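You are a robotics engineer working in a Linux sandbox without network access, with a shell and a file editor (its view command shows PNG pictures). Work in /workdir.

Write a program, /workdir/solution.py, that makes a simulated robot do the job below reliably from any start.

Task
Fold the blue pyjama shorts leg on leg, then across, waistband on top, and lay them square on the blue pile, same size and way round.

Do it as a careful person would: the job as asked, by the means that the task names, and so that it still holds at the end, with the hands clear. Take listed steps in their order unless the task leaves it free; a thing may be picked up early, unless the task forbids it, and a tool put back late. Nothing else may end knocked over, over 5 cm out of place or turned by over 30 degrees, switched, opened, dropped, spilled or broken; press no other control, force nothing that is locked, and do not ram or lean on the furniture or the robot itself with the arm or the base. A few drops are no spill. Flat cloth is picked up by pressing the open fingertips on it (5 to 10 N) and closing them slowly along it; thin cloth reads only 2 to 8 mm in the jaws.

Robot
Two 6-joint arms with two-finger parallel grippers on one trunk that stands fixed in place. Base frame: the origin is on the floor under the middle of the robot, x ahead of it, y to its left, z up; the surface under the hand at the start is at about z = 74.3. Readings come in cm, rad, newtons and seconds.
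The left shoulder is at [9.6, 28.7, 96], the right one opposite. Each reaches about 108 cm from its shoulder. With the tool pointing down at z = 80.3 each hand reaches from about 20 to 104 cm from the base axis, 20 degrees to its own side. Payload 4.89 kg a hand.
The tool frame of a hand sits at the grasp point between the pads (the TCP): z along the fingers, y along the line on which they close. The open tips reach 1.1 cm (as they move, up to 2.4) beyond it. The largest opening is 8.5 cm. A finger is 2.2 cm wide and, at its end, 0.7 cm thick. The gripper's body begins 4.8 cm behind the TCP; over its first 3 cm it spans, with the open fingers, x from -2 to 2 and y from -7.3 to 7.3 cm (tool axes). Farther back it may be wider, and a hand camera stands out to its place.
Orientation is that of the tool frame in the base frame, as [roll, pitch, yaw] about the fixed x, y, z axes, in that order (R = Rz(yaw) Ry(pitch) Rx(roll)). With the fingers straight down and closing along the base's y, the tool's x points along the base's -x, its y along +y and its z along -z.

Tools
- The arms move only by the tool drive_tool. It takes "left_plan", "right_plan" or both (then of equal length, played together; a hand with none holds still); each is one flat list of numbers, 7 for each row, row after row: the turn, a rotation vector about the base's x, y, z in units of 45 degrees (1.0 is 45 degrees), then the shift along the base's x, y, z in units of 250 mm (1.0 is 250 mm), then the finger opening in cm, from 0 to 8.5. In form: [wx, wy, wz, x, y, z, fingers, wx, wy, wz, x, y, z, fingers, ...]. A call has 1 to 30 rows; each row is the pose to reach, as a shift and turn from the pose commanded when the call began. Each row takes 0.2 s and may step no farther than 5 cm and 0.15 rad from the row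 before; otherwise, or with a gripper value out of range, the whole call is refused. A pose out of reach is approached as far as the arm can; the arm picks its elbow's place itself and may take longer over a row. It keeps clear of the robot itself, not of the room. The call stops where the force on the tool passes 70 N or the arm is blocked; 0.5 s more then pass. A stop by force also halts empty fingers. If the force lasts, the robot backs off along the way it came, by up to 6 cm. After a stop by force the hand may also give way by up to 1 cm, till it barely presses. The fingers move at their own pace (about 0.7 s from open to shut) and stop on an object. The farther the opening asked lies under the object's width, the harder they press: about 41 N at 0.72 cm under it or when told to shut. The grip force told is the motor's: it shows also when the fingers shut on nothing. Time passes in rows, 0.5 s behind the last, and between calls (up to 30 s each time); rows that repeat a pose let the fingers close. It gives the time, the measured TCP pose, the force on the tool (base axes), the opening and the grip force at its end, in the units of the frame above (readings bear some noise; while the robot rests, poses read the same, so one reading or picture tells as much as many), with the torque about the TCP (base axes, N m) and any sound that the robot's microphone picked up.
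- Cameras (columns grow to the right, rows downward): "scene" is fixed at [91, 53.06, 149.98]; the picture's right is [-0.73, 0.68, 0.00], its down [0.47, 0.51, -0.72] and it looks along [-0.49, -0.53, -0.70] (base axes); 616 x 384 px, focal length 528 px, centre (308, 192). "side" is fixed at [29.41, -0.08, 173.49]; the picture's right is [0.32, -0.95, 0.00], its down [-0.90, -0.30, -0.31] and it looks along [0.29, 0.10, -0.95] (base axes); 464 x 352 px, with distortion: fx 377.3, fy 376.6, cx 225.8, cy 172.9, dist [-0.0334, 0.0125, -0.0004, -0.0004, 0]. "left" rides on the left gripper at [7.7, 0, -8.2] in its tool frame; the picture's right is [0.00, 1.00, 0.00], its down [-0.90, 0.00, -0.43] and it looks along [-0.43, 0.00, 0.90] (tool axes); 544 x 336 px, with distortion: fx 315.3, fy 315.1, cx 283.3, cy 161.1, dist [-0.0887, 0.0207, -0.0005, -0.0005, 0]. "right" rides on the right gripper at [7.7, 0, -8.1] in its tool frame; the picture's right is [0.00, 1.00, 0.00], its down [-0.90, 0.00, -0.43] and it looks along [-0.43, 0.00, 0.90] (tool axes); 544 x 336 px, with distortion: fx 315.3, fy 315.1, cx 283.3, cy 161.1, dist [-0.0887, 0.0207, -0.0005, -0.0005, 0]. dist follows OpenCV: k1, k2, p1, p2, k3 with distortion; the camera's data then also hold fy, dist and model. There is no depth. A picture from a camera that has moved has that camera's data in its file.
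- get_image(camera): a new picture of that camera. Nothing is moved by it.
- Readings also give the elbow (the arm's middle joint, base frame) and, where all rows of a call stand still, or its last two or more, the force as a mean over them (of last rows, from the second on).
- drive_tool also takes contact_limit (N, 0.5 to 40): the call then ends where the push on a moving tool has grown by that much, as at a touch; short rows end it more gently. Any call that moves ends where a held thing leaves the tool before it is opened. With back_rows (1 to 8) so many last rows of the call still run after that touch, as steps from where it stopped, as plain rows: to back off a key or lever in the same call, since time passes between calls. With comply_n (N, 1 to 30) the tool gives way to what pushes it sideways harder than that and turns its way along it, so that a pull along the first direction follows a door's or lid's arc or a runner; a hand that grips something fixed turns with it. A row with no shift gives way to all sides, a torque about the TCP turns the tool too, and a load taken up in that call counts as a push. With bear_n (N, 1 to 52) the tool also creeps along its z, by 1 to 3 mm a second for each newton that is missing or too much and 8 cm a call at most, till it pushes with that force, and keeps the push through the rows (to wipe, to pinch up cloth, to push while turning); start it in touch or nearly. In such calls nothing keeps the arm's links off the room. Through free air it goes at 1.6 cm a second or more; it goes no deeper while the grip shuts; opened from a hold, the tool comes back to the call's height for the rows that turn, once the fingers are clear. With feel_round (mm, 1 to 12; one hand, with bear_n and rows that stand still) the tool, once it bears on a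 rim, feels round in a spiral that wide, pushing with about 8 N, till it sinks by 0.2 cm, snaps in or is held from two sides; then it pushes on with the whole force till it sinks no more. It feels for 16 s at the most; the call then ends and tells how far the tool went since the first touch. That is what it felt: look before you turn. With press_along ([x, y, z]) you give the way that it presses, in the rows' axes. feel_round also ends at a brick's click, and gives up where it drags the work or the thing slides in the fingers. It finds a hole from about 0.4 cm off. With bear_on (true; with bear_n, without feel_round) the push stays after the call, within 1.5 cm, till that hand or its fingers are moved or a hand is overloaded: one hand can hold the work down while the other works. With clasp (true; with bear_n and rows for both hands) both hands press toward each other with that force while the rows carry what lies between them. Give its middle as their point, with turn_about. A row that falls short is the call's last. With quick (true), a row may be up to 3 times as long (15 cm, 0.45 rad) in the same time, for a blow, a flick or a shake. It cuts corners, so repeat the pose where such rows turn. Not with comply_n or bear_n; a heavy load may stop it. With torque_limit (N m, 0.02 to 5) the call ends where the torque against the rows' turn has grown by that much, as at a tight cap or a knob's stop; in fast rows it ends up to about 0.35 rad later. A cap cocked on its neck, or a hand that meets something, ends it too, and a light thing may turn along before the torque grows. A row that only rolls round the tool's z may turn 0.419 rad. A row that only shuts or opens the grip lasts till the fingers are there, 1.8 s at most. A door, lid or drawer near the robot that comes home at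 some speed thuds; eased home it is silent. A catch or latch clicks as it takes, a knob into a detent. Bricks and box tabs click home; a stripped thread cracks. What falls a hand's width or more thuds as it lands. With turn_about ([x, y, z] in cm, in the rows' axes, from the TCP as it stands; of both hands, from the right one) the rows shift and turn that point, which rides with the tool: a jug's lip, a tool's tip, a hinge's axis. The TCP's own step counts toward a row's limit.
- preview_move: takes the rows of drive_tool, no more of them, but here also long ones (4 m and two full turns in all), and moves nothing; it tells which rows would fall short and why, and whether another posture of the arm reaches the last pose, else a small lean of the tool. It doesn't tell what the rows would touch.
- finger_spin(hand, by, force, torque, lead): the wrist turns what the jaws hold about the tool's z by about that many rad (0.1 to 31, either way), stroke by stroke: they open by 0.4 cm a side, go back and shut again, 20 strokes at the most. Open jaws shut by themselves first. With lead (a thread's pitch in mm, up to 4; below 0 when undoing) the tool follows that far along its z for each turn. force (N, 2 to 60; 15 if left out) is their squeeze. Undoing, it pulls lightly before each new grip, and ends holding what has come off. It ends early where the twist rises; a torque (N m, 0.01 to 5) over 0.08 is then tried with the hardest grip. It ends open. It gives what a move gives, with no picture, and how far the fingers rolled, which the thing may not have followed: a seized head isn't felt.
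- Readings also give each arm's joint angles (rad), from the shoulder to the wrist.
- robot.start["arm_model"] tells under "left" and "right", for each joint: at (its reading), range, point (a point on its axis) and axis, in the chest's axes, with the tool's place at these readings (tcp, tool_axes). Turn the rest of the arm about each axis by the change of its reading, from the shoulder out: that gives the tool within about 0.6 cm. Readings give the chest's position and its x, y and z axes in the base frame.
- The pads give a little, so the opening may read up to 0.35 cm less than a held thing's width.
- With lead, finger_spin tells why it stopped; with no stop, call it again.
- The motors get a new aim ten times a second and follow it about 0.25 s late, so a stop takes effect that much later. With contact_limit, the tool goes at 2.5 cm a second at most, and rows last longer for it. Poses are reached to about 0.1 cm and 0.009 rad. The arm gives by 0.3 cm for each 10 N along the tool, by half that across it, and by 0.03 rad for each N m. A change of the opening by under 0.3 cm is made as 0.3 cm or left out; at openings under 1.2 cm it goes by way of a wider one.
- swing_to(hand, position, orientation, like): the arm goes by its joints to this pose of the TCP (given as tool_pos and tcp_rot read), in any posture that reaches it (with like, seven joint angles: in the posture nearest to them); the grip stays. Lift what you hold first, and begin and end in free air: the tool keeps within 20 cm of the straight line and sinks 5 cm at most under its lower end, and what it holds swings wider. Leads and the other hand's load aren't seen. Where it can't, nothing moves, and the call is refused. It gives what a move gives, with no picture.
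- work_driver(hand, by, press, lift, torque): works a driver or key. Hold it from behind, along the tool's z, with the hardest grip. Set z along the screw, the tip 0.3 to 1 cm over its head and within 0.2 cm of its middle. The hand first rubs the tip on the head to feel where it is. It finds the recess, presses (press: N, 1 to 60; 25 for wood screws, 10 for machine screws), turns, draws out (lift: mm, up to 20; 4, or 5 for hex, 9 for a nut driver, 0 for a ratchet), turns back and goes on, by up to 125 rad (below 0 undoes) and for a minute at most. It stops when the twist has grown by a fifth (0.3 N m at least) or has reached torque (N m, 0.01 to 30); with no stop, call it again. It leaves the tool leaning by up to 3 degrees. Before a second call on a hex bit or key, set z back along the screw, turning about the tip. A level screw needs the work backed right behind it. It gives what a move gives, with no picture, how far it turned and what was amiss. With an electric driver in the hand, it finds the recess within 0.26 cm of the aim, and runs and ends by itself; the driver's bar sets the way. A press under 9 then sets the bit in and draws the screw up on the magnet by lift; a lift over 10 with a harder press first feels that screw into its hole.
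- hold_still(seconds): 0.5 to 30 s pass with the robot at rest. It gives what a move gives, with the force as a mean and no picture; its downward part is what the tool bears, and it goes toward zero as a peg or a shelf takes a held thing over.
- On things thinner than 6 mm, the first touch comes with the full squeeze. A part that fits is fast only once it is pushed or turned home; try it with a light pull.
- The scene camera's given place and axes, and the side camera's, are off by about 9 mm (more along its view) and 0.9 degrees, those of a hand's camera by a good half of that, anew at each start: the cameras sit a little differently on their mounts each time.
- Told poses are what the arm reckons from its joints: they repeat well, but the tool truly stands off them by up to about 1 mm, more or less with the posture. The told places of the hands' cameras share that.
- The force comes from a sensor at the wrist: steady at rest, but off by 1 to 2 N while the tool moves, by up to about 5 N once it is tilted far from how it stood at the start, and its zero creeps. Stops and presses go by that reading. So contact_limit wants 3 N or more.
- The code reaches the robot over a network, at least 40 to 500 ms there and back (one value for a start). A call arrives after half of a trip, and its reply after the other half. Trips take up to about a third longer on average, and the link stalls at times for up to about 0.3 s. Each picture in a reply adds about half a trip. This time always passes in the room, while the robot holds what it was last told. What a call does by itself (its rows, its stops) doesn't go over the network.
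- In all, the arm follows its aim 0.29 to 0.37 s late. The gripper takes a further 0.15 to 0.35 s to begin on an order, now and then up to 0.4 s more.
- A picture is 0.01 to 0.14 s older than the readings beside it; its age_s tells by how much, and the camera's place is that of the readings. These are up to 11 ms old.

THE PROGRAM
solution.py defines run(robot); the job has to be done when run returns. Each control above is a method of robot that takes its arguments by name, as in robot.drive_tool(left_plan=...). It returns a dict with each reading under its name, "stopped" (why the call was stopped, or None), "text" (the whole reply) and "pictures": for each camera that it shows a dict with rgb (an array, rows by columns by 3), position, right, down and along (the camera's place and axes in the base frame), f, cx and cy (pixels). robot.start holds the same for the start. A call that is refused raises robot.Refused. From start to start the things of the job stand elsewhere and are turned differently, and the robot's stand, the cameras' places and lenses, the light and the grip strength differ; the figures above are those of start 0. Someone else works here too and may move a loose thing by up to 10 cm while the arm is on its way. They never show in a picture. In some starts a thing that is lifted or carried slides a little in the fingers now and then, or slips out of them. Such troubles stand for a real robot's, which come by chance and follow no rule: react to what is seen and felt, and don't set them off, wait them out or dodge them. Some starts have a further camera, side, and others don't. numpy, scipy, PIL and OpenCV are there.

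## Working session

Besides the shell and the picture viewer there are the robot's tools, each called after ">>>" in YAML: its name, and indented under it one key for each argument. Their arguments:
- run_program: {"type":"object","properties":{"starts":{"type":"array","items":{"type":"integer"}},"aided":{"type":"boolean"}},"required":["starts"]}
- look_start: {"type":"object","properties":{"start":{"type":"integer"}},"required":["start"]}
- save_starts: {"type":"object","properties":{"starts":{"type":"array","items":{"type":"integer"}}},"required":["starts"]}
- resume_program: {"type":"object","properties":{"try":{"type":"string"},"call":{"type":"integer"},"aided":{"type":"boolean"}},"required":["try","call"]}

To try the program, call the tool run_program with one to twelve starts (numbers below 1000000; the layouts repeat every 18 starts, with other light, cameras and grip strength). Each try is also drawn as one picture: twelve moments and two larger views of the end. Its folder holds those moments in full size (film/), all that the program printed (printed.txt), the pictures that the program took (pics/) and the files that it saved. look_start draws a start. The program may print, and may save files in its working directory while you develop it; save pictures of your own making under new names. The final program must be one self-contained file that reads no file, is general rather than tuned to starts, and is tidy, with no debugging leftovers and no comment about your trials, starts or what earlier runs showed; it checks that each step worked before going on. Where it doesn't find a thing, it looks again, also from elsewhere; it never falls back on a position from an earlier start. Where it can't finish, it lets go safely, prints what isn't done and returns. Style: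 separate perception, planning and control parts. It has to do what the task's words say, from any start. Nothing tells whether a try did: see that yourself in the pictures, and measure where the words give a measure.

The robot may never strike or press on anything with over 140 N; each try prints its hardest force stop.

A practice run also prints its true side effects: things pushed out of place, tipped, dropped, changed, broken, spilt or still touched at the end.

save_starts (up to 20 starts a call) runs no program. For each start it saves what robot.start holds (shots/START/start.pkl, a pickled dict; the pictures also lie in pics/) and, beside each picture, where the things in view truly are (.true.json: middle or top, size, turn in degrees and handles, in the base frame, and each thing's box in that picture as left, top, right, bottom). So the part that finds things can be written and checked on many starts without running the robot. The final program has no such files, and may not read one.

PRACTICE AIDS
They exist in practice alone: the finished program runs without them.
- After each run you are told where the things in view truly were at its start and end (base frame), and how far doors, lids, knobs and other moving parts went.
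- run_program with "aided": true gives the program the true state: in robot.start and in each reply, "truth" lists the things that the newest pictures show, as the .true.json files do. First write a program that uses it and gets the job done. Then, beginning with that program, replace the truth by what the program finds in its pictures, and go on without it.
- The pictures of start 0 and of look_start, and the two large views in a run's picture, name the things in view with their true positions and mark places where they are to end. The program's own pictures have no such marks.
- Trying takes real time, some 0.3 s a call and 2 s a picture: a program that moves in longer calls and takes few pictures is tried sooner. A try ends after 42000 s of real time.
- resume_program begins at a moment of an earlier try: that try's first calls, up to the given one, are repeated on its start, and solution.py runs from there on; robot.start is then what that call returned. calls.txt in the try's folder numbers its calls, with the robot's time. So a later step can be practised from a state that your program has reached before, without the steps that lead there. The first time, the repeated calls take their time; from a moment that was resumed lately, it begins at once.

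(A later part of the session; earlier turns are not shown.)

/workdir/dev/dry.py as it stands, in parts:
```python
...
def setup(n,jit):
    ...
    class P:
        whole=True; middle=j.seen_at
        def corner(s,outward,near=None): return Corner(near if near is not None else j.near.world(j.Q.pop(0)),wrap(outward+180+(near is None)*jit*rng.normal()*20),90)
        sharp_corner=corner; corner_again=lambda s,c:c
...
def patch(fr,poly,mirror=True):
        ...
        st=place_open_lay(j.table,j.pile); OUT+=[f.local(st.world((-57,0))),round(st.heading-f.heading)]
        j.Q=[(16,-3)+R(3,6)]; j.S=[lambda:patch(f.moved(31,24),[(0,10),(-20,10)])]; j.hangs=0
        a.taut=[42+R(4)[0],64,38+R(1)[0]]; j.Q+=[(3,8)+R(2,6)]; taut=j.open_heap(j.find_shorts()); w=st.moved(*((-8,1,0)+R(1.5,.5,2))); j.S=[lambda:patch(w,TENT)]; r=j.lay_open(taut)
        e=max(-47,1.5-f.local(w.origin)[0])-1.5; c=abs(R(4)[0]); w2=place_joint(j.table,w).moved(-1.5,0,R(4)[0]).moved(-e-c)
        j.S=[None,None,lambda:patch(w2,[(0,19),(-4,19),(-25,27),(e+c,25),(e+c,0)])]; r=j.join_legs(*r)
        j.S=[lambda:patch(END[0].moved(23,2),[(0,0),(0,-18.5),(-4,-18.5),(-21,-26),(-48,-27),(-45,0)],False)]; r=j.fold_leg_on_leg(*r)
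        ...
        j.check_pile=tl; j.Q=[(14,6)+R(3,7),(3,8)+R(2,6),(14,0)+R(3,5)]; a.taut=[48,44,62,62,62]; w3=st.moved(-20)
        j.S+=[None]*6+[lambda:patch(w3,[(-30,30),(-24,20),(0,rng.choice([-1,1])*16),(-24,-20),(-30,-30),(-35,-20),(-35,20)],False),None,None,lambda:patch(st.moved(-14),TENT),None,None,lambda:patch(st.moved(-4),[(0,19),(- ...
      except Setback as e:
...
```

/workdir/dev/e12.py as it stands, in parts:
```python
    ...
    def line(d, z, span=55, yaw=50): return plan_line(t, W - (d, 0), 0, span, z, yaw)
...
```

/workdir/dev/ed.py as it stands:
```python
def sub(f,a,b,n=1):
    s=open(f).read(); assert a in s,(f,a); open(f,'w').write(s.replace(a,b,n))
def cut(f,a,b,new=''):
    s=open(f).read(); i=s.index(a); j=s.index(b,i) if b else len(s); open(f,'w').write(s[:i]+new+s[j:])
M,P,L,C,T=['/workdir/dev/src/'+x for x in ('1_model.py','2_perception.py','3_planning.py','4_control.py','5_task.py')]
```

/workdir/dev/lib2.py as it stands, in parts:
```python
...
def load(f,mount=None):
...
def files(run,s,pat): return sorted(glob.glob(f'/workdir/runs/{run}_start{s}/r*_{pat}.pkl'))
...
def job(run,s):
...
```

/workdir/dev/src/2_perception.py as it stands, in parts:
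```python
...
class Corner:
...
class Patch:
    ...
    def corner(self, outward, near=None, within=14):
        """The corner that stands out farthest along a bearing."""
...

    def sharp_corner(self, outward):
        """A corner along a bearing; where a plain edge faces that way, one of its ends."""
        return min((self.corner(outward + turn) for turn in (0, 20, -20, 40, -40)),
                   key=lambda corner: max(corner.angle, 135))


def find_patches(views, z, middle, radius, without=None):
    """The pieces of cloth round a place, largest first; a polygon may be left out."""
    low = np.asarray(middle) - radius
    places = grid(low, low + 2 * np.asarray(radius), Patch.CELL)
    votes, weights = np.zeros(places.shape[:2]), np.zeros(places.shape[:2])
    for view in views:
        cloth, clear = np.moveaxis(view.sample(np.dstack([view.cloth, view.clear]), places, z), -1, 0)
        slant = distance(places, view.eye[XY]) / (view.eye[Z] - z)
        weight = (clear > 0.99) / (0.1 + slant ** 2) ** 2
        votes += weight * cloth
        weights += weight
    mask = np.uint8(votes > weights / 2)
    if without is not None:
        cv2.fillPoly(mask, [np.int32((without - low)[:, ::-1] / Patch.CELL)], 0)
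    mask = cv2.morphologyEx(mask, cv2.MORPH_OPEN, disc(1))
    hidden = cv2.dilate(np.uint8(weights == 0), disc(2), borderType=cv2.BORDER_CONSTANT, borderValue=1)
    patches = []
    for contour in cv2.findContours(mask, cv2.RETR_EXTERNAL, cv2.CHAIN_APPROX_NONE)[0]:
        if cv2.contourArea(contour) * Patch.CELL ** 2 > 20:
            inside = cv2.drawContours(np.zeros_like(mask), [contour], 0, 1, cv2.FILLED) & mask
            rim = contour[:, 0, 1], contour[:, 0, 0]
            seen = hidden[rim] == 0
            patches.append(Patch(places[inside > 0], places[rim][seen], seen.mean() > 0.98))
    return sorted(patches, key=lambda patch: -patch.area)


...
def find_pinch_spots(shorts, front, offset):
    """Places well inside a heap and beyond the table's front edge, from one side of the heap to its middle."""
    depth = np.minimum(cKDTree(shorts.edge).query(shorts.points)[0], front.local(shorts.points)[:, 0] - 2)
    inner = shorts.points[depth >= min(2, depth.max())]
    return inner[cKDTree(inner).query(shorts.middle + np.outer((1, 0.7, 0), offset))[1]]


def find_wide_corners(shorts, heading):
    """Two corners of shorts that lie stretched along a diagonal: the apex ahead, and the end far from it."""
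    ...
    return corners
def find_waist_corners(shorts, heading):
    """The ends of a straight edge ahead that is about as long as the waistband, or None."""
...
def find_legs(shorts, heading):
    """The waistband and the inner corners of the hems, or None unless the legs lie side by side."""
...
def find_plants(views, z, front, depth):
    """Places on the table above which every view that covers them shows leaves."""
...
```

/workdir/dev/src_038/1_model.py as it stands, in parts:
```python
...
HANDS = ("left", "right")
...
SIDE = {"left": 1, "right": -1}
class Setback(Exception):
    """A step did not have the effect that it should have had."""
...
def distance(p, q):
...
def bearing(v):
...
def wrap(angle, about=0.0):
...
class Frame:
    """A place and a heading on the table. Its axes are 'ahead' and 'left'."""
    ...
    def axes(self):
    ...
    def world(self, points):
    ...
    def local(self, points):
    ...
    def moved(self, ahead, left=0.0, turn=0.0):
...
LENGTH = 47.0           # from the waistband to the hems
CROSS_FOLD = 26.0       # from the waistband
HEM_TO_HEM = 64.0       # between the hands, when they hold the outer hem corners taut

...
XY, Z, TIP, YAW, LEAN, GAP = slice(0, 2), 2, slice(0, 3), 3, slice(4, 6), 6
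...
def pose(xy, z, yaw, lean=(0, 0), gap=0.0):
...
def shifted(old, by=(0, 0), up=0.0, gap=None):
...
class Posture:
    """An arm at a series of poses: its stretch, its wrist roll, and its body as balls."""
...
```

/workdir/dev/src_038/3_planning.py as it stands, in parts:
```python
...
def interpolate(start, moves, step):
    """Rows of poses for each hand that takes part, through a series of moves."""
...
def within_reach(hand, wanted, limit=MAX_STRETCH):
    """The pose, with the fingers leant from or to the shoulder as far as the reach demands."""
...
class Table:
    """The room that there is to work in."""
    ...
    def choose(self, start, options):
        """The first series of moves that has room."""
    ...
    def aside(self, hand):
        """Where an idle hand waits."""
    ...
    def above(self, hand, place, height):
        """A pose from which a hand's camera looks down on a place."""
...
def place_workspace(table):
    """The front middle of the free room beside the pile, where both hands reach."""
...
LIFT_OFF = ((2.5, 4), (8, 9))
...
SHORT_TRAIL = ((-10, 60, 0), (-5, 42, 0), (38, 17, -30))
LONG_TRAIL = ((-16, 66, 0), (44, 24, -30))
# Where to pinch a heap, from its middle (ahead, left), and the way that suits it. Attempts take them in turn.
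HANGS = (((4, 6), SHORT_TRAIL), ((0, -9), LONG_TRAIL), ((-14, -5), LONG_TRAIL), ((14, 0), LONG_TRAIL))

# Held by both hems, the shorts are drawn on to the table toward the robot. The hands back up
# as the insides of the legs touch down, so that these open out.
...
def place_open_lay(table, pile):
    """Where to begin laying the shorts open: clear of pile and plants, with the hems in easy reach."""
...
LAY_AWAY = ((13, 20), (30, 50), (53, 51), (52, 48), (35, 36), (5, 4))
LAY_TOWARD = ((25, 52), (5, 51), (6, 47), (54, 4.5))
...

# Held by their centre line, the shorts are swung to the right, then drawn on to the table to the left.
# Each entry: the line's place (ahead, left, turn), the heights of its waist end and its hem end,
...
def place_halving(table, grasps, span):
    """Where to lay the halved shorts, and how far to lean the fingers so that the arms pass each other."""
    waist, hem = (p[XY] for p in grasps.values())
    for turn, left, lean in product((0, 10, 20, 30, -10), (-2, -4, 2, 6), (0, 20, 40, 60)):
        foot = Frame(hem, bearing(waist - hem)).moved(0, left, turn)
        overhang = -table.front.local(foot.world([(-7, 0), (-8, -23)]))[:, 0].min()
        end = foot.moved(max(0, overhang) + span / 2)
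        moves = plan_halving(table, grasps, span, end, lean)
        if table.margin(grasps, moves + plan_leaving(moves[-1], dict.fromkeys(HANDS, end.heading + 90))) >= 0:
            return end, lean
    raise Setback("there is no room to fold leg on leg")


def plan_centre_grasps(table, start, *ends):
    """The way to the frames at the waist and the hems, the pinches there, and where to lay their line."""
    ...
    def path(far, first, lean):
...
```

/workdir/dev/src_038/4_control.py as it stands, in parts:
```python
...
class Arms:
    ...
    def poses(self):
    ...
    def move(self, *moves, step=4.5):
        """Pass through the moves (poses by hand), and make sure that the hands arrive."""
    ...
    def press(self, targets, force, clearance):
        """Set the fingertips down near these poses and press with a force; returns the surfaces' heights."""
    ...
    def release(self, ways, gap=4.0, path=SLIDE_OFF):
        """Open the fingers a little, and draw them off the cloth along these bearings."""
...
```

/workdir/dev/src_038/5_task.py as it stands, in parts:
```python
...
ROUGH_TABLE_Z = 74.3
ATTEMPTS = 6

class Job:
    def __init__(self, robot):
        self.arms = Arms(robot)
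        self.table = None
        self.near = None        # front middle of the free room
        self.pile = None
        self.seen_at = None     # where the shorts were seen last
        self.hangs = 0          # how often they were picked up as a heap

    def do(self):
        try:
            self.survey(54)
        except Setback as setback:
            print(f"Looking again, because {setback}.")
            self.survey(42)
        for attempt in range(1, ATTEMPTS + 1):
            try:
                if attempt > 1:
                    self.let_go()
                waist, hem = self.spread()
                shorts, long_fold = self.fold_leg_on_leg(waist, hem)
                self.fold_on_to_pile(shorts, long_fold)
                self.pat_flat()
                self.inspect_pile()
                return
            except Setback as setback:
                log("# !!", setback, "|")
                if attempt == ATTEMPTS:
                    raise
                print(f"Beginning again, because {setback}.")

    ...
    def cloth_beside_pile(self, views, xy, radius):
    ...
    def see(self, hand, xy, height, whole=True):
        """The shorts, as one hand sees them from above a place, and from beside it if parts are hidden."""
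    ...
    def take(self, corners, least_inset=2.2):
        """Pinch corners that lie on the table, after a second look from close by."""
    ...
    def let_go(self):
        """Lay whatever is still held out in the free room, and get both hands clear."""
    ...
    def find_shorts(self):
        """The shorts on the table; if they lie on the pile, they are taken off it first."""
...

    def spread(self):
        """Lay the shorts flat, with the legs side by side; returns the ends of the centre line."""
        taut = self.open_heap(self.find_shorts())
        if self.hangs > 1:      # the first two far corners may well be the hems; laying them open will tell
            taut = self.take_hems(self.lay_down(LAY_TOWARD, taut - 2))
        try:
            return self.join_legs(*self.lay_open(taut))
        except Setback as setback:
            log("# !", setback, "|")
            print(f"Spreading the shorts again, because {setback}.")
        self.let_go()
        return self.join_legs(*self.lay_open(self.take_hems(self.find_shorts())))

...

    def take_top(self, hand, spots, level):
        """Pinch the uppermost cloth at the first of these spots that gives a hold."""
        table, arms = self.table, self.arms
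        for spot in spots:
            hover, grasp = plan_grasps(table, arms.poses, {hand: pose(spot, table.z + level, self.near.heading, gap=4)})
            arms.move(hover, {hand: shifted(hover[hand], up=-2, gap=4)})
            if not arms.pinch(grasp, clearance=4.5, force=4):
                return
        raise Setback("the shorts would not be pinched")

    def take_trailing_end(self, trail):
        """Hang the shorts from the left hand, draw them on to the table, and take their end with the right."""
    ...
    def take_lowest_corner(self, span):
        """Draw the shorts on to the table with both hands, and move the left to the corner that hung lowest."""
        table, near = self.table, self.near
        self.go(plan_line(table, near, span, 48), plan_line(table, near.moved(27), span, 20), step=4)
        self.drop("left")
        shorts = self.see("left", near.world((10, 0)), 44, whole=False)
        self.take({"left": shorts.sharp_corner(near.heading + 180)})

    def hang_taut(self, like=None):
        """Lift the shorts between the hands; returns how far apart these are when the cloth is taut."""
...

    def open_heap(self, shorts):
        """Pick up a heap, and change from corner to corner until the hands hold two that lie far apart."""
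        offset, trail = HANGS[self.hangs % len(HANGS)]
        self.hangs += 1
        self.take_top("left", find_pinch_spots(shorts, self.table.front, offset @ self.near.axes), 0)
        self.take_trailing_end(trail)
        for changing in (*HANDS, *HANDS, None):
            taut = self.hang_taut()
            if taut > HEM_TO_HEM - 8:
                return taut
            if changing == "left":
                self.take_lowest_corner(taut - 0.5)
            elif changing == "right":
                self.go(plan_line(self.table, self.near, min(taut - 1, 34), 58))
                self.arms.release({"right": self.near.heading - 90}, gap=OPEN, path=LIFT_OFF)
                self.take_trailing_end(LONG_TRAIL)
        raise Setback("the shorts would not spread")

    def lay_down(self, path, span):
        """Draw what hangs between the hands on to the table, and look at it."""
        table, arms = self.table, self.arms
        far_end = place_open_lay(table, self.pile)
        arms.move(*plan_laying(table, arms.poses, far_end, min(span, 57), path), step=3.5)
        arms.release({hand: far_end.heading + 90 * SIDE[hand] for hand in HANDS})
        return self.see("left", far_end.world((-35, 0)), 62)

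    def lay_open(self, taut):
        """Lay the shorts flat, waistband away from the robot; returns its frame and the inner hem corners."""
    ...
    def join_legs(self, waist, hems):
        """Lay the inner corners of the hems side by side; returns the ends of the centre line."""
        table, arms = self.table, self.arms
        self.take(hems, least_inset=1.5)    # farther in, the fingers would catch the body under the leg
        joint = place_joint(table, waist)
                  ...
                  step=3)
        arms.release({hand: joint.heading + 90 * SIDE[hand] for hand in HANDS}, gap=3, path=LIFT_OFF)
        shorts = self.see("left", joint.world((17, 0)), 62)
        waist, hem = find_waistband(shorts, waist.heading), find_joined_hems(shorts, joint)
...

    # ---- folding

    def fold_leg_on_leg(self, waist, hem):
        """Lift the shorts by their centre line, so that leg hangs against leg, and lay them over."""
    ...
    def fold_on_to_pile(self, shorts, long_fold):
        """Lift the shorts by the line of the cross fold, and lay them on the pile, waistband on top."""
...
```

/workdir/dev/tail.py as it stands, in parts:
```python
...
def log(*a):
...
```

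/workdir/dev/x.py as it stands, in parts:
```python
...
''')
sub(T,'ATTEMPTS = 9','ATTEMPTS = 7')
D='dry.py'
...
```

View /workdir/dev/m1.jpg

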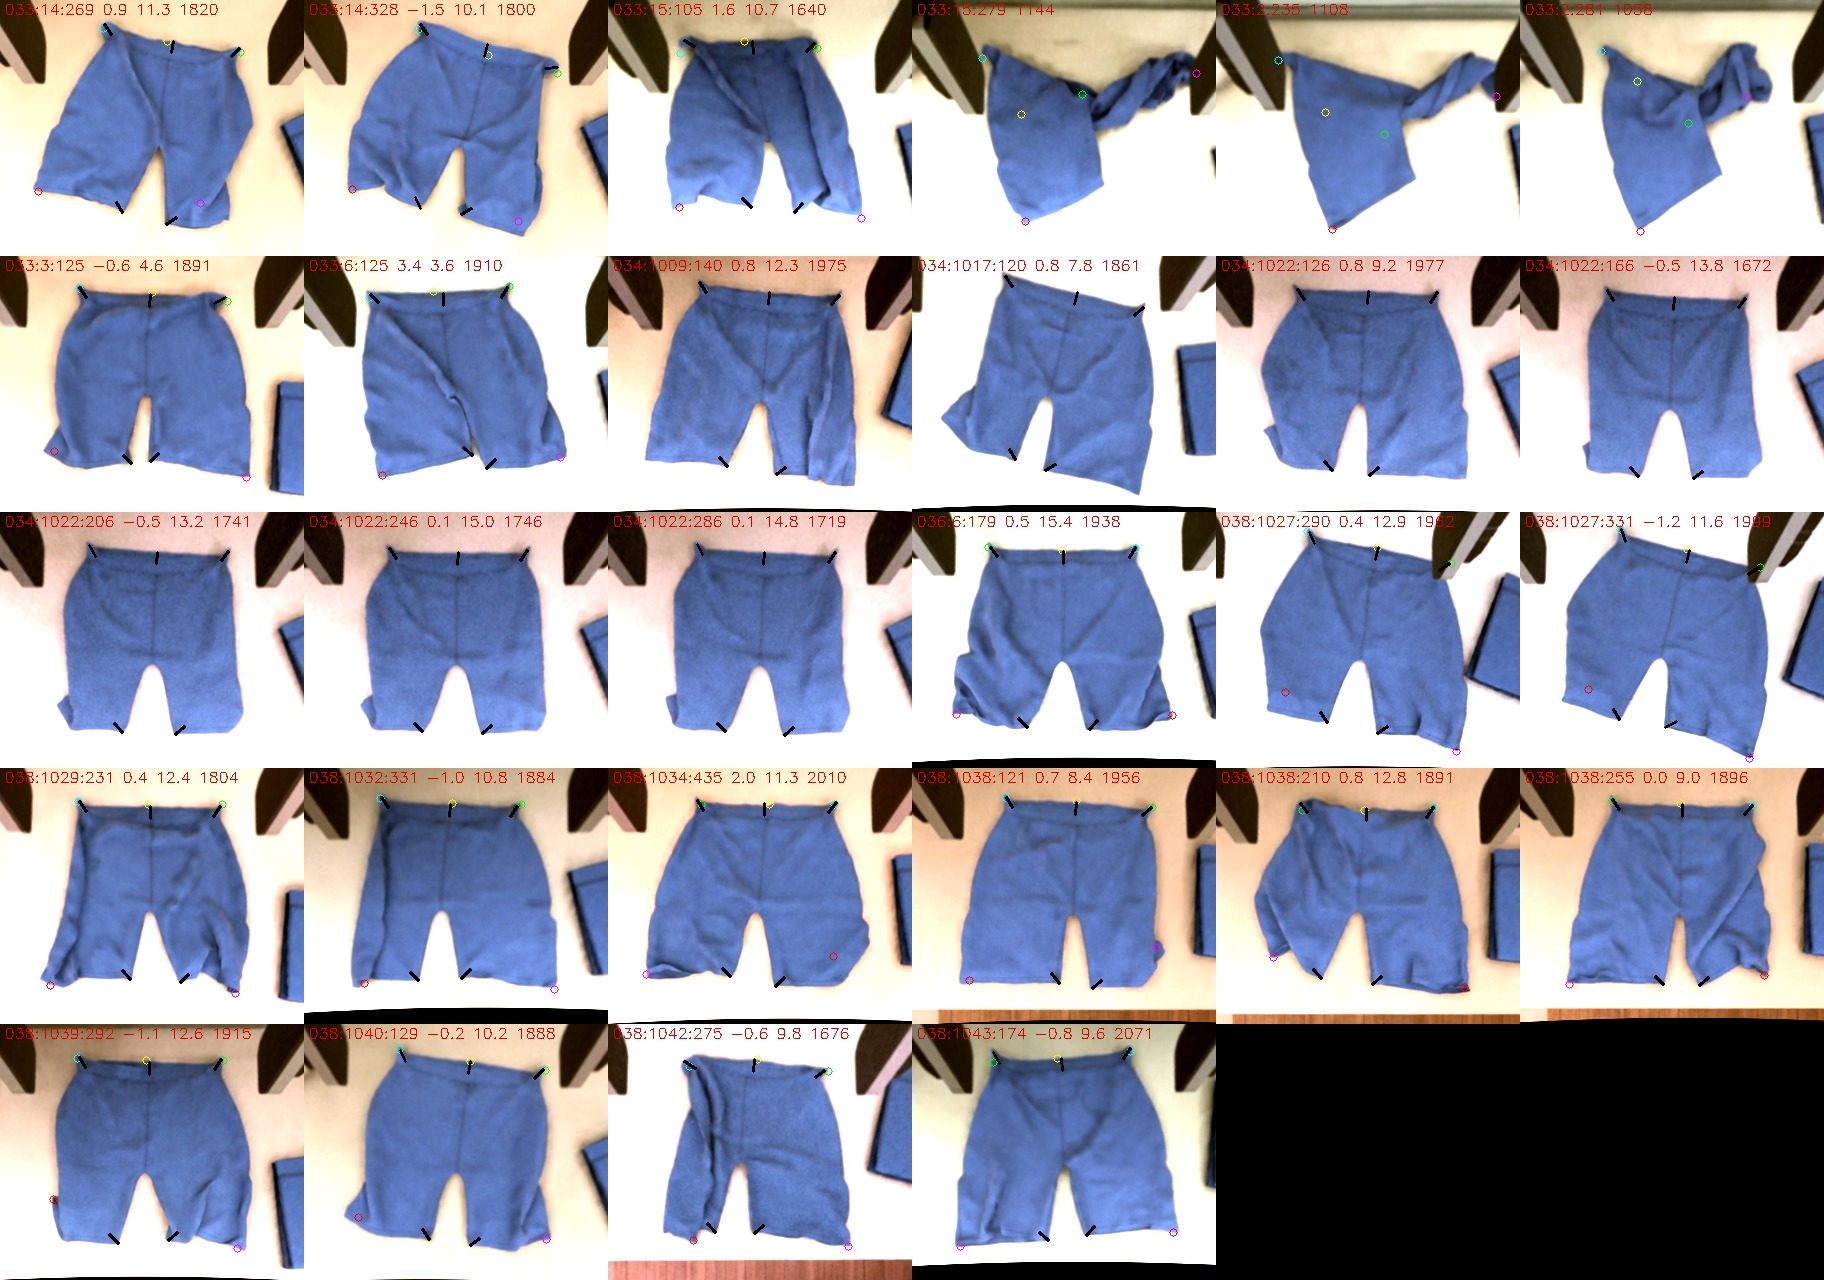

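View /workdir/dev/m.jpg

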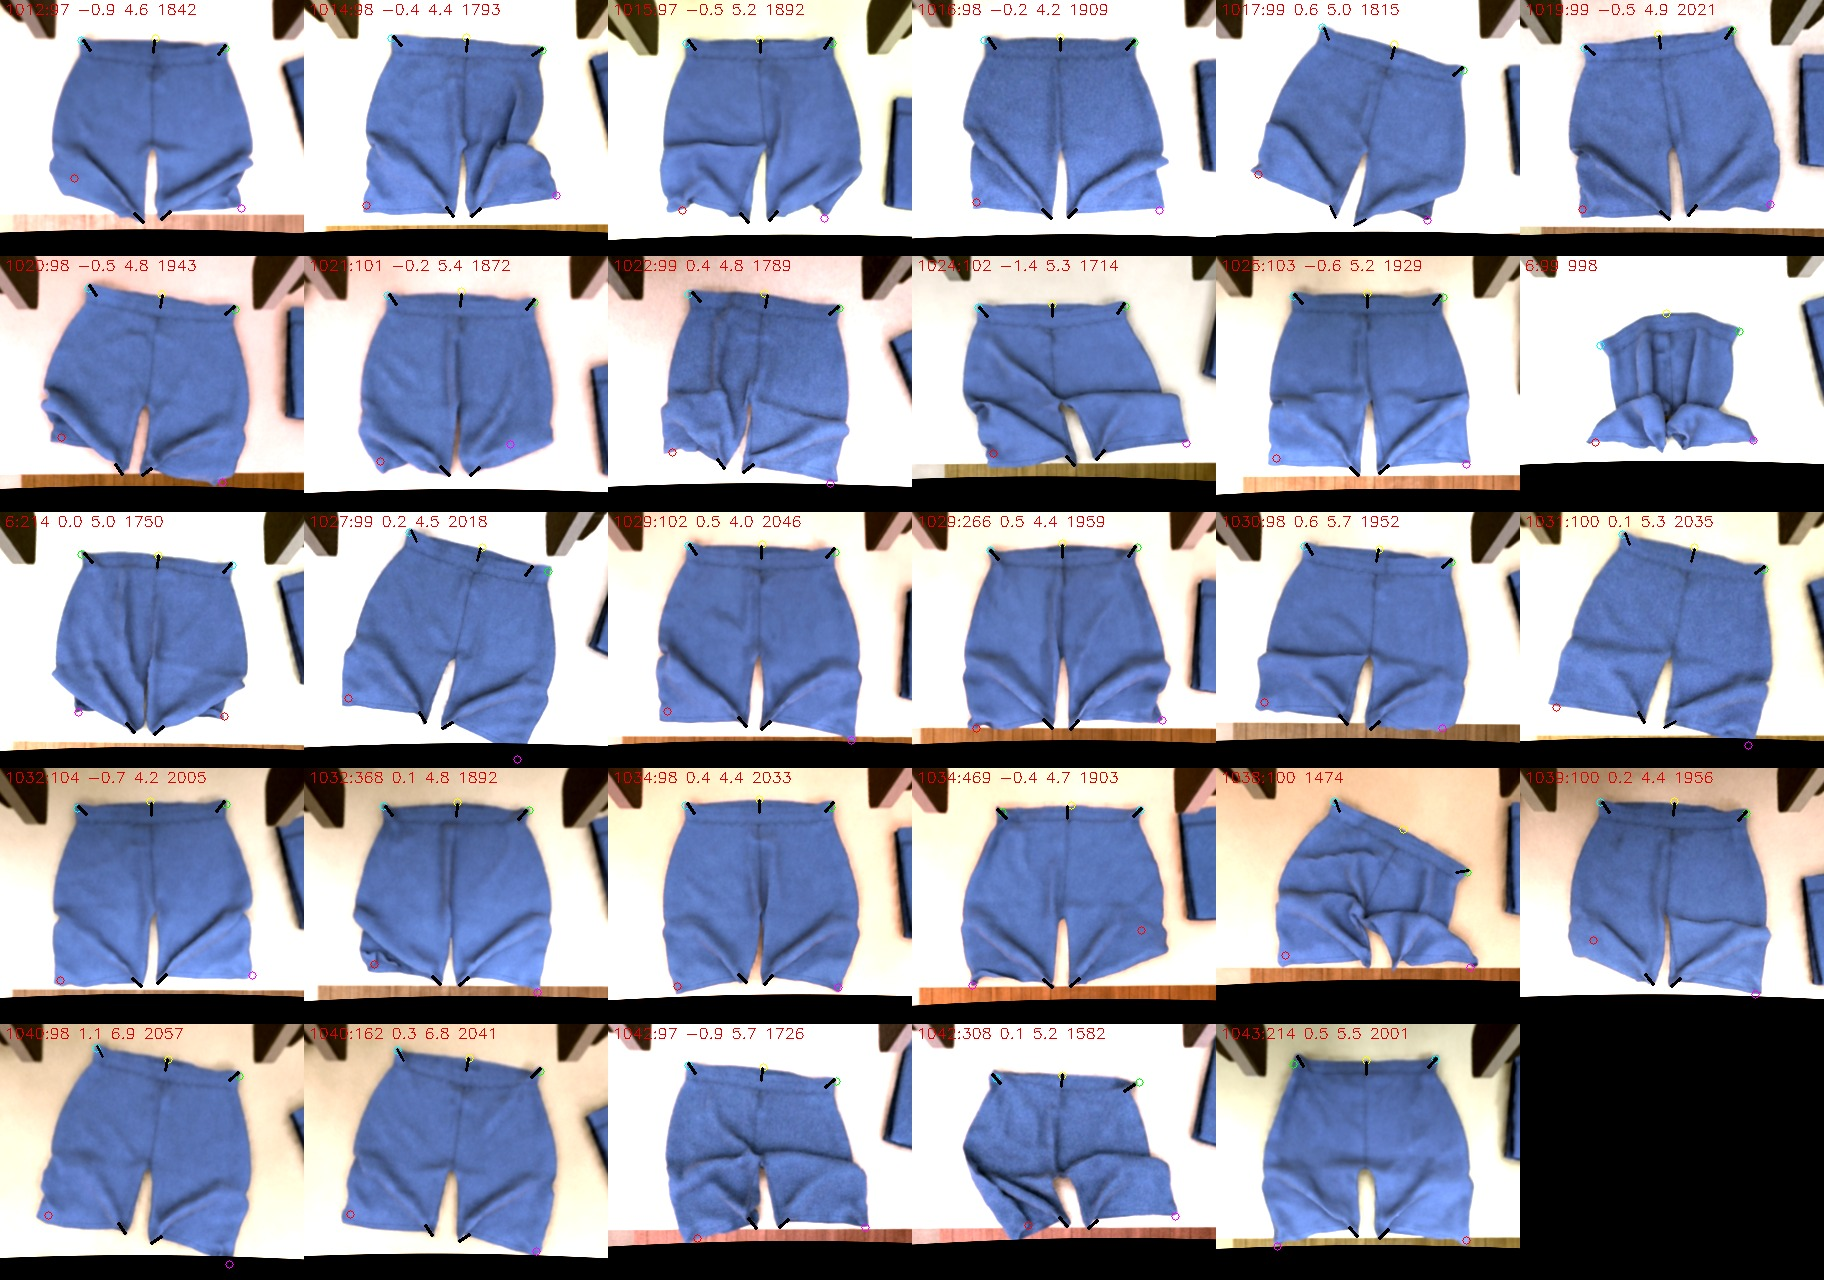

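```bash
cd /workdir/dev; cat > x3.py <<'E'
from ed import *
cut(P,'    def sharp_corner','def find_patches','''    def sharp_corner(self, outward, near=None, within=14):
        """A corner along a bearing; where a plain edge faces that way, one of its ends."""
        return min((self.corner(outward + turn, near, within) for turn in (0, 20, -20, 40, -40)),
                   key=lambda corner: max(corner.angle, 135))


''')
cut(L,'LONG_TRAIL = ','# Held by both hems','''LONG_TRAIL = ((-19, 66, 0), (39, 23, -30))

''')
sub(L,'# Held by their centre line, the','''def plan_sliding(table, start, tips, joint):
    """The way to the inner corners of the hems, the poses that press on them, and the shifts to a frame."""
    shifts = {hand: joint.world((0, SIDE[hand] * HEM_GAP / 2)) - tips[hand] for hand in HANDS}

    def option(lean, turn):
        end = {hand: within_reach(hand, pose(joint.world((2.8, SIDE[hand] * (HEM_GAP / 2 + 2.2))), table.z + 0.7,
                                             joint.heading - SIDE[hand] * turn,
                                             -SIDE[hand] * lean * joint.axes[1], 1.5)) for hand in HANDS}
        down = {hand: shifted(p, -shifts[hand]) for hand, p in end.items()}
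        return [{hand: within_reach(hand, shifted(p, 6 * SIDE[hand] * joint.axes[1], 12))
                 for hand, p in down.items()}, down, end]

    return *table.choose(start, (option(*o) for o in product((25, 35, 45), (90, 70, 50))))[:2], shifts


# Held by their centre line, the''')
sub(L,'product((0, 10, 20, 30, -10), (-2, -4, 2, 6), (0, 20, 40, 60))','product((0, 10, 20, 30, -10, 40), (-2, -4, 2, 6), (0, 20, 40, 60))')
sub(M,'HEM_TO_HEM = 64.0 ','HEM_GAP = 4.6           # between legs that lie side by side, so that one hand spans both their edges\nHEM_TO_HEM = 64.0 ')
sub(T,'ATTEMPTS = 6','ATTEMPTS = 9')
sub(T,'''        self.hangs = 0          # how often they were picked up as a heap
''','''        self.hangs = 0          # how often they were picked up as a heap
        self.regrasps = 0       # how often since then by two corners of their outline
''')
sub(T,'''                if attempt > 1:
                    self.let_go()
                waist, hem = self.spread()
''','''                shorts = self.spread_by_hems() if attempt == 1 else self.spread_by_waistband()
                waist, hem = self.close_legs(shorts)
''')
cut(T,'    def spread(self)','    def take_top','''    def spread_by_hems(self):
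        """The short way to lay the shorts flat; it needs the far corners of the heap to be those of the hems."""
        return self.join_legs(*self.lay_open(self.open_heap(self.find_shorts())))

    def spread_by_waistband(self):
        """The long way: lay the shorts out again and again until the waistband shows, then hang them from it."""
        self.let_go()
        shorts, heading = self.find_shorts(), self.near.heading
        for _ in range(5):
            waist = shorts.area > 800 and find_waist_corners(shorts, heading)
            wide = np.ptp(self.near.local(shorts.edge)[:, 1]) > LENGTH
            log("# pick", round(shorts.area), "W" if waist else "w" if wide else "h")
            self.regrasps += 1
            if self.regrasps > 4 or not (waist or wide):
                shorts = self.lay_down(LAY_TOWARD, self.open_heap(shorts) - 2)
            elif not waist:
                self.take(find_wide_corners(shorts, heading))
                shorts = self.lay_down(LAY_TOWARD, self.hang_taut(like=self.arms.poses) - 2)
            else:
                self.take(waist)
                shorts = self.lay_down(LAY_AWAY, max(30, self.arms.span + 1))
                if find_legs(shorts, heading) and distance(*(corner.tip for corner in waist.values())) > 32:
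                    return shorts
        raise Setback("the waistband would not come into view")

''')
cut(T,'        offset, trail = HANGS','        for changing in','''        self.hangs, self.regrasps = self.hangs + 1, 0
        if self.hangs == 1 or self.hangs % 3 == 0 or shorts.area > 1000:
            offset = np.array((0, -9) if shorts.area > 1000 else (4, 6))
            self.take_top("left", find_pinch_spots(shorts, self.table.front, offset @ self.near.axes), 0)
            self.take_trailing_end(LONG_TRAIL if shorts.area > 1000 else SHORT_TRAIL)
        else:
            self.take({"left": shorts.sharp_corner(self.near.heading + 20)})
            self.take_trailing_end(LONG_TRAIL)
''')
sub(T,'shorts.sharp_corner(near.heading + 180)}','shorts.sharp_corner(near.heading + 180, near.world((6, 14)), 26)}')
sub(T,'"""Lay the inner corners of the hems side by side; returns the ends of the centre line."""','"""Bring the inner corners of the hems together, and look at the shorts."""')
cut(T,'        shorts = self.see("left", joint.world((17, 0)), 62)','    # ---- folding','''        return self.see("left", joint.world((17, 0)), 62)

    def close_legs(self, shorts):
        """Slide the hems until they lie close and level; returns the ends of the centre line."""
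        table, arms = self.table, self.arms
        for _ in range(3):
            legs = find_legs(shorts, self.near.heading)
            if not legs:
                break
            waist, tips = legs
            middle = np.mean(list(tips.values()), axis=0)
            joint = Frame(middle, bearing(waist.origin - middle))
            step, gap = joint.axes @ np.subtract(*tips.values())
            log("# tips", step.round(1), gap.round(1), table.front.local(middle).round())
            if abs(step) < 2 and 2 < gap < 6.3:
                return waist.moved(-4), joint.moved(3.5 + abs(step) / 2)
            hover, down, shifts = plan_sliding(table, arms.poses, tips, joint)
            arms.move(hover)
            arms.press(down, 4, clearance=2)
            arms.move({hand: shifted(p, shifts[hand]) for hand, p in arms.poses.items()}, step=1)
            arms.release({hand: joint.heading + 90 * SIDE[hand] for hand in HANDS}, gap=1.5, path=LIFT_OFF)
            shorts = self.see("left", joint.world((17, 0)), 62)
        raise Setback("the legs do not lie side by side")

''')
E
python x3.py; python - <<'E'
import sys; sys.path.insert(0,'/workdir/dev')
from lib2 import *
for run in ('036','038'):
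  for d in sorted(glob.glob(f'/workdir/runs/{run}_*')):
    s=d.split('start')[1]; j=job(run,s); near=place_workspace(j.table); out=[]
    for f in files(run,s,'left_pick')[:1]:
        v=load(f); p=j.cloth_beside_pile([v],v.eye[:2],70)[0]; out.append(round(p.area))
    for f in files(run,s,'left_wide'):
        v=load(f)
        if 'see' not in v.r['where']: continue
        p=j.cloth_beside_pile([v],v.eye[:2],70)[0]; a=p.sharp_corner(near.heading+180); b=p.sharp_corner(near.heading+180,near.world((6,14)),26)
        out.append(str(near.local(a.tip).round())+(f'->{near.local(b.tip).round()}{b.angle:.0f}' if distance(a.tip,b.tip)>1 else ''))
    print(run,s,*out)
E
```

```text
036 1012 508 [ 0. 15.]
036 1014 518 [-2. 12.]
036 1015 516 [-1. 16.]
036 1016 509 [-0. 13.]
036 1017 513 [ 1. 14.]
036 1019 514 [-3. 14.]
036 1020 522 [-2. 15.]
036 1021 516 [-2. 16.]
036 1022 511 [-4. 14.]
036 1024 516 [-1. 18.] [ 21. -20.]->[21. 14.]118
036 1025 518 [ 1. 13.]
036 6 513 [-3. 15.] [13. 29.]
038 1026 517 [ 7. 10.] [ 16. -11.] [ 8. -6.]
038 1027 515 [-1. 15.] [ 16. -11.]
038 1029 520 [-0. 17.] [ 9. -3.] [18. 15.] [21.  7.]
038 1030 522 [-2. 15.] [ 29. -15.]->[21. 19.]72
038 1031 518 [-2. 15.] [11. 13.] [ 19. -26.]->[25. 15.]120 [11. 11.] [-2.  9.]
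038 1032 513 [-2. 12.] [21. 20.] [ 13. -20.]->[21.  8.]112
038 1034 525 [-3. 15.] [16.  8.] [15. -6.] [ 9. -6.]
038 1038 525 [-1. 12.] [ 9. 13.] [13.  9.] [16. 18.]
038 1039 515 [-1. 16.] [ 4. -2.] [ 21. -16.]->[20. 26.]99 [ 15. -19.]->[21. 17.]123
038 1040 517 [ 1. 15.]
038 1042 519 [-1. 14.] [ 14. -13.]
038 1043 517 [11.  1.]
```

```bash
cd /workdir/dev; cat > x3.py <<'E'
from ed import *
sub(T,'''        self.hangs = 0          # how often they were picked up as a heap
        self.regrasps = 0       # how often since then by two corners of their outline
''','''        self.layings = 0        # how often they were laid out since they last hung from one hand
''')
sub(T,'''        return self.join_legs(*self.lay_open(self.open_heap(self.find_shorts())))
''','''        self.take_top("left", find_pinch_spots(self.find_shorts(), self.table.front, (4, 6)), 0)
        return self.join_legs(*self.lay_open(self.take_far_corners(SHORT_TRAIL)))
''')
sub(T,'''            self.regrasps += 1
            if self.regrasps > 4 or not (waist or wide):
                shorts = self.lay_down(LAY_TOWARD, self.open_heap(shorts) - 2)
''','''            if self.layings > 4 or not (waist or wide):
                shorts = self.untangle(shorts)
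''')
sub(T,'''    def take_top(self''','''    def untangle(self, shorts):
        self.layings = 0
        if shorts.area > 1000:      # if they lie double, this takes the upper leg alone
            self.take_top("left", find_pinch_spots(shorts, self.table.front, (0, -9)), 0)
        else:
            self.take({"left": shorts.sharp_corner(self.near.heading + 20)})
        return self.lay_down(LAY_TOWARD, self.take_far_corners(LONG_TRAIL) - 2)

    def take_top(self''')
cut(T,'    def open_heap','        for changing in','''    def take_far_corners(self, trail):
        """Change from corner to corner until the hands hold two that lie far apart; returns how far."""
        self.take_trailing_end(trail)
''')
sub(T,'''        far_end = place_open_lay(table, self.pile)
''','''        far_end = place_open_lay(table, self.pile)
        self.layings += 1
''')
sub(P,'np.outer((1, 0.7, 0), offset))[1]]','np.outer((1, 0.7, 0), offset @ front.axes))[1]]')
s=open('dry.py').read()
s=s.replace("def corner(s,outward,near=None): return Corner(near if near is not None else j.near.world(j.Q.pop(0)),wrap(outward+180+(near is None)*jit*rng.normal()*20),90)","def corner(s,outward,*a): return Corner(j.near.world(j.Q.pop(0)),wrap(outward+180+jit*rng.normal()*20),90)")
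s=s.replace("j.hangs=0","j.layings=0")
s=s.replace("taut=j.open_heap(j.find_shorts())","j.take_top('left', find_pinch_spots(j.find_shorts(), f, (4, 6)), 0); taut=j.take_far_corners(SHORT_TRAIL)")
s=s.replace("(e+c,25),(e+c,0)])]; r=j.join_legs(*r)","(e+c,25),(e+c,2.3),(-27,1),(-27,0)])]; r=j.close_legs(j.join_legs(*r))").replace("c=abs(R(4)[0])","c=min(abs(R(4)[0]),-36-e)")
i=s.index("lambda:patch(st.moved(-4),"); k=s.index("\n",i)
s=s[:i]+"lambda:patch(w4,[(0,19),(-4,19),(-25,27),(-46,25),(-46,g),(-27,1),(-27,0)]),lambda:patch(w4,[(0,19),(-4,19),(-25,27),(-46,25),(-46,2.3),(-27,1),(-27,0)])]; w4=st.moved(*((-3,0,0)+R(1,1,2))); g=6+R(1.3)[0]; r=j.close_legs(j.spread_by_waistband())\n        j.S=[lambda:patch(END[0].moved(23,2),[(0,0),(0,-18.5),(-4,-18.5),(-21,-26),(-48,-27),(-45,0)],False)]; r=j.fold_leg_on_leg(*r); j.fold_on_to_pile(*r)"+s[k:]
s=s.replace("j.S+=[None]*6+","j.S+=[None]*7+")
open('dry.py','w').write(s)
E
python x3.py; time python dry.py '[0,1]' 2>&1 | cut -c1-330
```

```text
0 0 ok [ 3. 37.] -14 ('left', -14, 60) (array([ 4. , -3.8]),) 194 ('left', -14, 60) 
    MARGIN move/release/fold_leg_on_leg m-1.3 apart 1.7@2/6 upper-w1 str 64-70.6 62-69.0 roll 8 71 low 7.3 (array([ 4. , -3.8]),)
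0 1 ok [ 3. 37.] -14 ('left', -9, 60) (array([ 4. , -3.8]),) 195 ('left', -15, 60) 
    MARGIN move/release/fold_leg_on_leg m-1.6 apart 1.4@2/5 upper-w2 str 66-72.2 62-68.9 roll 9 71 low 7.3 (array([ 4. , -3.8]),)
1 0 ok [-0. 41.] 6 ('left', 6, 60) (array([ 4. , -3.8]),) 197 
    MARGIN move/release/lay_down m-1.2 apart 26.5@0/5 knuck-knuck str 51-56.4 71-74.6 roll 154 113 low 7.8 ('left', 6, 60) (array([ 4. , -3.8]),)
1 1 ok [ 0. 41.] 6 ('left', 1, 60) (array([ 4. , -3.8]),) 198 
    MARGIN move/release/lay_down m-1.2 apart 26.5@0/5 knuck-knuck str 52-58.0 72-75.7 roll 153 114 low 7.8 ('left', 6, 60) (array([ 4. , -3.8]),)
2 0 ok [ 4.71 33.  ] -2 ('left', -2, 0) (array([ 4. , -3.8]),) 194 ('left', -2, 0) (array([ 4. , -3.8]),)
2 1 ok [ 6.07 31.  ] 2 ('left', 0, 0) (array([ 4. , -3.8]),) 190 ('left', 4, 0) (array([ 4. , -3.8]),)
4 0 ok [-4. 31.] -2 ('left', 28, 0) (array([ 4. , -3.8]),) 196 ('left', 28, 0) (array([ 4. , -3.8]),)
4 1 ok [-6. 32.] -2 ('left', 31, 0) (array([ 4. , -3.8]),) 197 ('left', 29, 0) (array([ 4. , -3.8]),)
6 0 ok [ 3. 33.] -2 ('left', 8, 0) (array([-0.5, -2.9]),) 199 ('left', 8, 20) (array([-0.5, -2.9]),)
6 1 FAIL the hands do not reach both ends of the centre line [ 3. 34.] -2 ('left', 3, 20) (array([-3. , -1.3]),) 195 ['fold_leg_on_leg', 'plan_centre_grasps'] 
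7 0 ok [ 3.05 33.  ] -2 ('left', -2, 40) (array([ 4. , -3.8]),) 193 ('left', -2, 40) (array([ 4. , -3.8]),)
7 1 ok [ 3. 32.] -2 ('left', -9, 40) (array([ 4. , -3.8]),) 192 ('left', -3, 40) 
    MARGIN move/release/fold_leg_on_leg m-1.2 apart 1.8@2/7 upper-w2 str 66-71.7 55-66.8 roll 2 60 low 6.3 (array([ 4. , -3.8]),)
12 0 ok [ 2. 37.] -10 ('left', 10, 0) (array([ 4. , -3.8]),) 198 ('left', 20, 0) 
    MARGIN move/release/fold_leg_on_leg m-1.5 apart 1.8@2/9 elbow-tool str 75-75.9 63-75.9 roll 20 26 low 3.7 (array([ 4. , -3.8]),)
12 1 ok [ 3. 39.] -14 ('left', 12, 20) (array([ 4. , -3.8]),) 195 ('left', 27, 0) 
    MARGIN move/fold_leg_on_leg/<module> m-1.1 apart 6.4@18/22 elbow-tool str 73-78.9 67-78.2 roll 69 55 low 3.4 
    MARGIN move/release/fold_leg_on_leg m-1.1 apart 6.7@0/1 elbow-tool str 73-72.8 74-73.6 roll 19 18 low 3.4 
    MARGIN move/release/fold_leg_on_leg m-1.1 apart 5.4@2/8 elbow-tool str 71-72.2 64-75.5 roll 23 20 low 3.7 (array([ 4. , -3.8]),)
13 0 ok [ 8.19 32.  ] -2 ('left', -2, 20) (array([ 4. , -3.8]),) 193 ('left', -2, 20) (array([ 4. , -3.8]),)
13 1 ok [ 8.91 32.  ] -2 ('left', 1, 20) (array([ 4. , -3.8]),) 190 ('left', -2, 20) (array([ 4. , -3.8]),)
14 0 ok [ 3.96 38.  ] -14 ('left', -14, 20) (array([ 4. , -3.8]),) 196 ('left', -14, 20) 
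    MARGIN move/release/fold_leg_on_leg m-1.5 apart 1.5@2/8 upper-w1 str 66-70.4 51-66.9 roll 5 62 low 5.1 (array([ 4. , -3.8]),)
14 1 ok [ 4.05 38.  ] -14 ('left', -15, 20) (array([ 4. , -3.8]),) 196 ('left', -13, 20) 
    MARGIN move/fold_leg_on_leg/<module> m-1.2 apart 1.8@16/22 elbow-tool str 73-78.8 34-63.6 roll 53 58 low 4.9 
    MARGIN move/release/fold_leg_on_leg m-1.9 apart 1.1@2/8 upper-w2 str 68-72.7 52-67.4 roll 5 60 low 5.1 (array([ 4. , -3.8]),)
15 0 ok [ 3. 34.] -2 ('left', -2, 20) (array([ 4. , -3.8]),) 194 ('left', 8, 0) (array([ 4. , -3.8]),)
15 1 ok [ 3. 34.] -2 ('left', 1, 20) (array([ 4. , -3.8]),) 196 ('left', 9, 0) (array([ 4. , -3.8]),)
16 0 FAIL the hands do not reach both ends of the centre line [-9. 34.] 2 ('left', 12, 60) (array([ 4. , -3.8]),) 194 ['fold_leg_on_leg', 'plan_centre_grasps'] 
16 1 FAIL the hands do not reach both ends of the centre line [-9. 34.] 2 ('left', 11, 60) (array([ 4. , -3.8]),) 194 ['fold_leg_on_leg', 'plan_centre_grasps'] 
17 0 ok [-1. 30.] 2 ('left', 22, 0) (array([-4. , -0.6]),) 197 ('left', 32, 0) (array([-4. , -0.6]),)
17 1 ok [-3. 34.] 2 ('left', 20, 20) (array([-6., -0.]),) 197 ('left', 32, 0) (array([-6., -0.]),)
real	1m29.219s
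user	1m27.795s
sys	0m0.204s
```

```bash
cd /workdir/dev; cat > t20.py <<'E'
# real layouts -> lay3.pkl ; feasibility of the halving after a waist hang
from t16 import *
import lib2; lib2.log=log
if not os.path.exists('lay3.pkl'):
  D={}
  for run in ('034','036','038'):
    for d in sorted(glob.glob(f'/workdir/runs/{run}_*')):
        s=d.split('start')[1]; j=job(run,s); t=j.table; t.plants=find_plants([load(f) for f in files(run,s,'survey')[:6]],74.3,t.front,t.depth)
        D[int(s)]=(t.z,t.front.origin,t.front.heading,t.depth,t.plants,j.pile.origin,j.pile.heading)
  pickle.dump(D,open('lay3.pkl','wb'))
D={s:(Table(d[0],Frame(*d[1:3]),*d[3:5]),Frame(*d[5:])) for s,d in pickle.load(open('lay3.pkl','rb')).items()}
def parts(s,start,moves):
    rows=interpolate(start,[{**start,**moves[0]},*moves[1:]],6); l,r=[Posture(h,rows[h]) for h in HANDS]
    ap=distance(l.balls[:,:,None],r.balls[:,None])-l.radii[:,None]-r.radii
    pl=np.hypot((cKDTree(s.plants).query(l.balls[...,XY])[0]-2).clip(0),(l.balls[...,Z]-s.z-53).clip(0))-l.radii
    return f'apart {ap.min()-3:.1f}@{ap.min((1,2)).argmin()} L {81.9-l.stretch.max():.1f}@{l.stretch.argmax()} R {81.9-r.stretch.max():.1f}@{r.stretch.argmax()} roll {abs(l.roll).max():.0f} {abs(r.roll).max():.0f} plant {pl.min():.1f} low {[float(round((x.balls[...,2]-x.radii).min()-s.z,1)) for x in (l,r)]} n{len(ap)}'
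if __name__=='__main__':
 for s in sorted(D,key=lambda s:s%18):
    t,pile=D[s]; st=place_open_lay(t,pile); out=[]
    for da,db,dt in ((-3,0,0),(-2,1.5,-3),(-2,-1.5,3),(-7,0,0)):
        w=st.moved(da,db,dt); start={'left':t.above('left',w.moved(-30),62),'right':t.aside('right')}
        try: r=plan_centre_grasps(t,start,w.moved(-4),w.moved(-42.5)); out.append((round(r[2][0].heading-w.heading),r[2][1]))
        except Setback: out.append('X')
    print(s%18,s,t.front.origin.round(),t.front.local(st.origin).round(),round(st.heading-t.front.heading),*out)
E
time python t20.py
```

```text
0 1008 [27. -7.] [56. 25.] -10 (0, 60) (0, 60) (0, 40) (0, 60)
0 1026 [27. -7.] [58. 23.] -14 (0, 60) (10, 60) (0, 60) (0, 60)
1 1009 [ 29. -10.] [59. 28.] -6 (0, 40) (0, 60) (0, 40) (0, 40)
1 1027 [ 29. -11.] [58. 24.] -14 (0, 60) (-10, 0) (10, 40) (0, 60)
2 1010 [ 25. -23.] [62. 30.] -2 (0, 0) (0, 20) (0, 0) (0, 0)
3 1011 [ 44. -23.] [60. 32.] -2 (10, 0) (20, 0) (0, 20) (10, 0)
3 1029 [ 44. -25.] [60. 32.] -2 (0, 40) (10, 40) (0, 20) (10, 0)
4 1012 [ 53. -10.] [53. 30.] -2 (30, 0) (40, 0) (30, 0) (30, 0)
4 1030 [ 53. -10.] [52. 31.] -2 (30, 0) (40, 0) (30, 0) (30, 0)
5 1013 [ 40. -12.] [60. 32.] -2 (30, 0) (40, 0) (20, 0) (20, 20)
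5 1031 [ 40. -12.] [58. 26.] -10 (30, 20) X (30, 0) (30, 20)
6 1014 [ 43. -27.] [60. 30.] -2 (10, 20) (20, 20) X (0, 20)
6 6 [ 44. -28.] [60. 31.] -2 (10, 20) (20, 20) (20, 0) (0, 20)
6 1032 [ 43. -27.] [60. 30.] -2 (10, 20) (30, 0) X (0, 20)
7 1015 [ 26. -11.] [60. 29.] -2 (0, 40) (0, 40) (0, 20) (0, 20)
8 1016 [ 44. -24.] [60. 32.] -2 (10, 0) (20, 0) (0, 20) (10, 0)
8 1034 [ 43. -22.] [60. 32.] -2 (10, 0) (20, 0) (10, 0) (0, 20)
9 1017 [ 41. -17.] [57. 25.] -14 (20, 20) (30, 40) (20, 0) (10, 40)
10 1018 [ 26. -15.] [62. 25.] -10 (0, 40) (0, 40) (0, 20) (0, 20)
11 1019 [ 45. -14.] [57. 32.] 2 (20, 0) (20, 0) (10, 0) (10, 0)
12 1020 [ 52. -18.] [57. 27.] -10 (30, 0) (40, 0) (20, 20) (20, 0)
12 1038 [ 53. -18.] [54. 30.] -2 (20, 0) (20, 20) (10, 0) (10, 0)
13 1021 [ 23. -17.] [65. 31.] -2 (0, 20) (0, 40) (0, 0) (0, 20)
13 1039 [ 23. -16.] [65. 30.] -2 (0, 20) (0, 40) (0, 0) (0, 20)
14 1022 [ 32. -22.] [59. 25.] -14 (0, 20) (0, 40) (0, 20) (0, 20)
14 1040 [ 32. -22.] [61. 29.] -6 (0, 0) (0, 20) (0, 0) (0, 0)
16 1024 [39. 13.] [49. 36.] 2 X X X X
16 1042 [40. 13.] [50. 28.] -6 X X X X
17 1025 [ 50. -20.] [55. 36.] 2 (20, 20) (30, 0) (30, 0) (30, 0)
17 1043 [ 50. -20.] [55. 36.] 2 (30, 0) (30, 0) (30, 0) (30, 0)
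real	1m11.197s
user	1m7.769s
sys	0m0.539s
```

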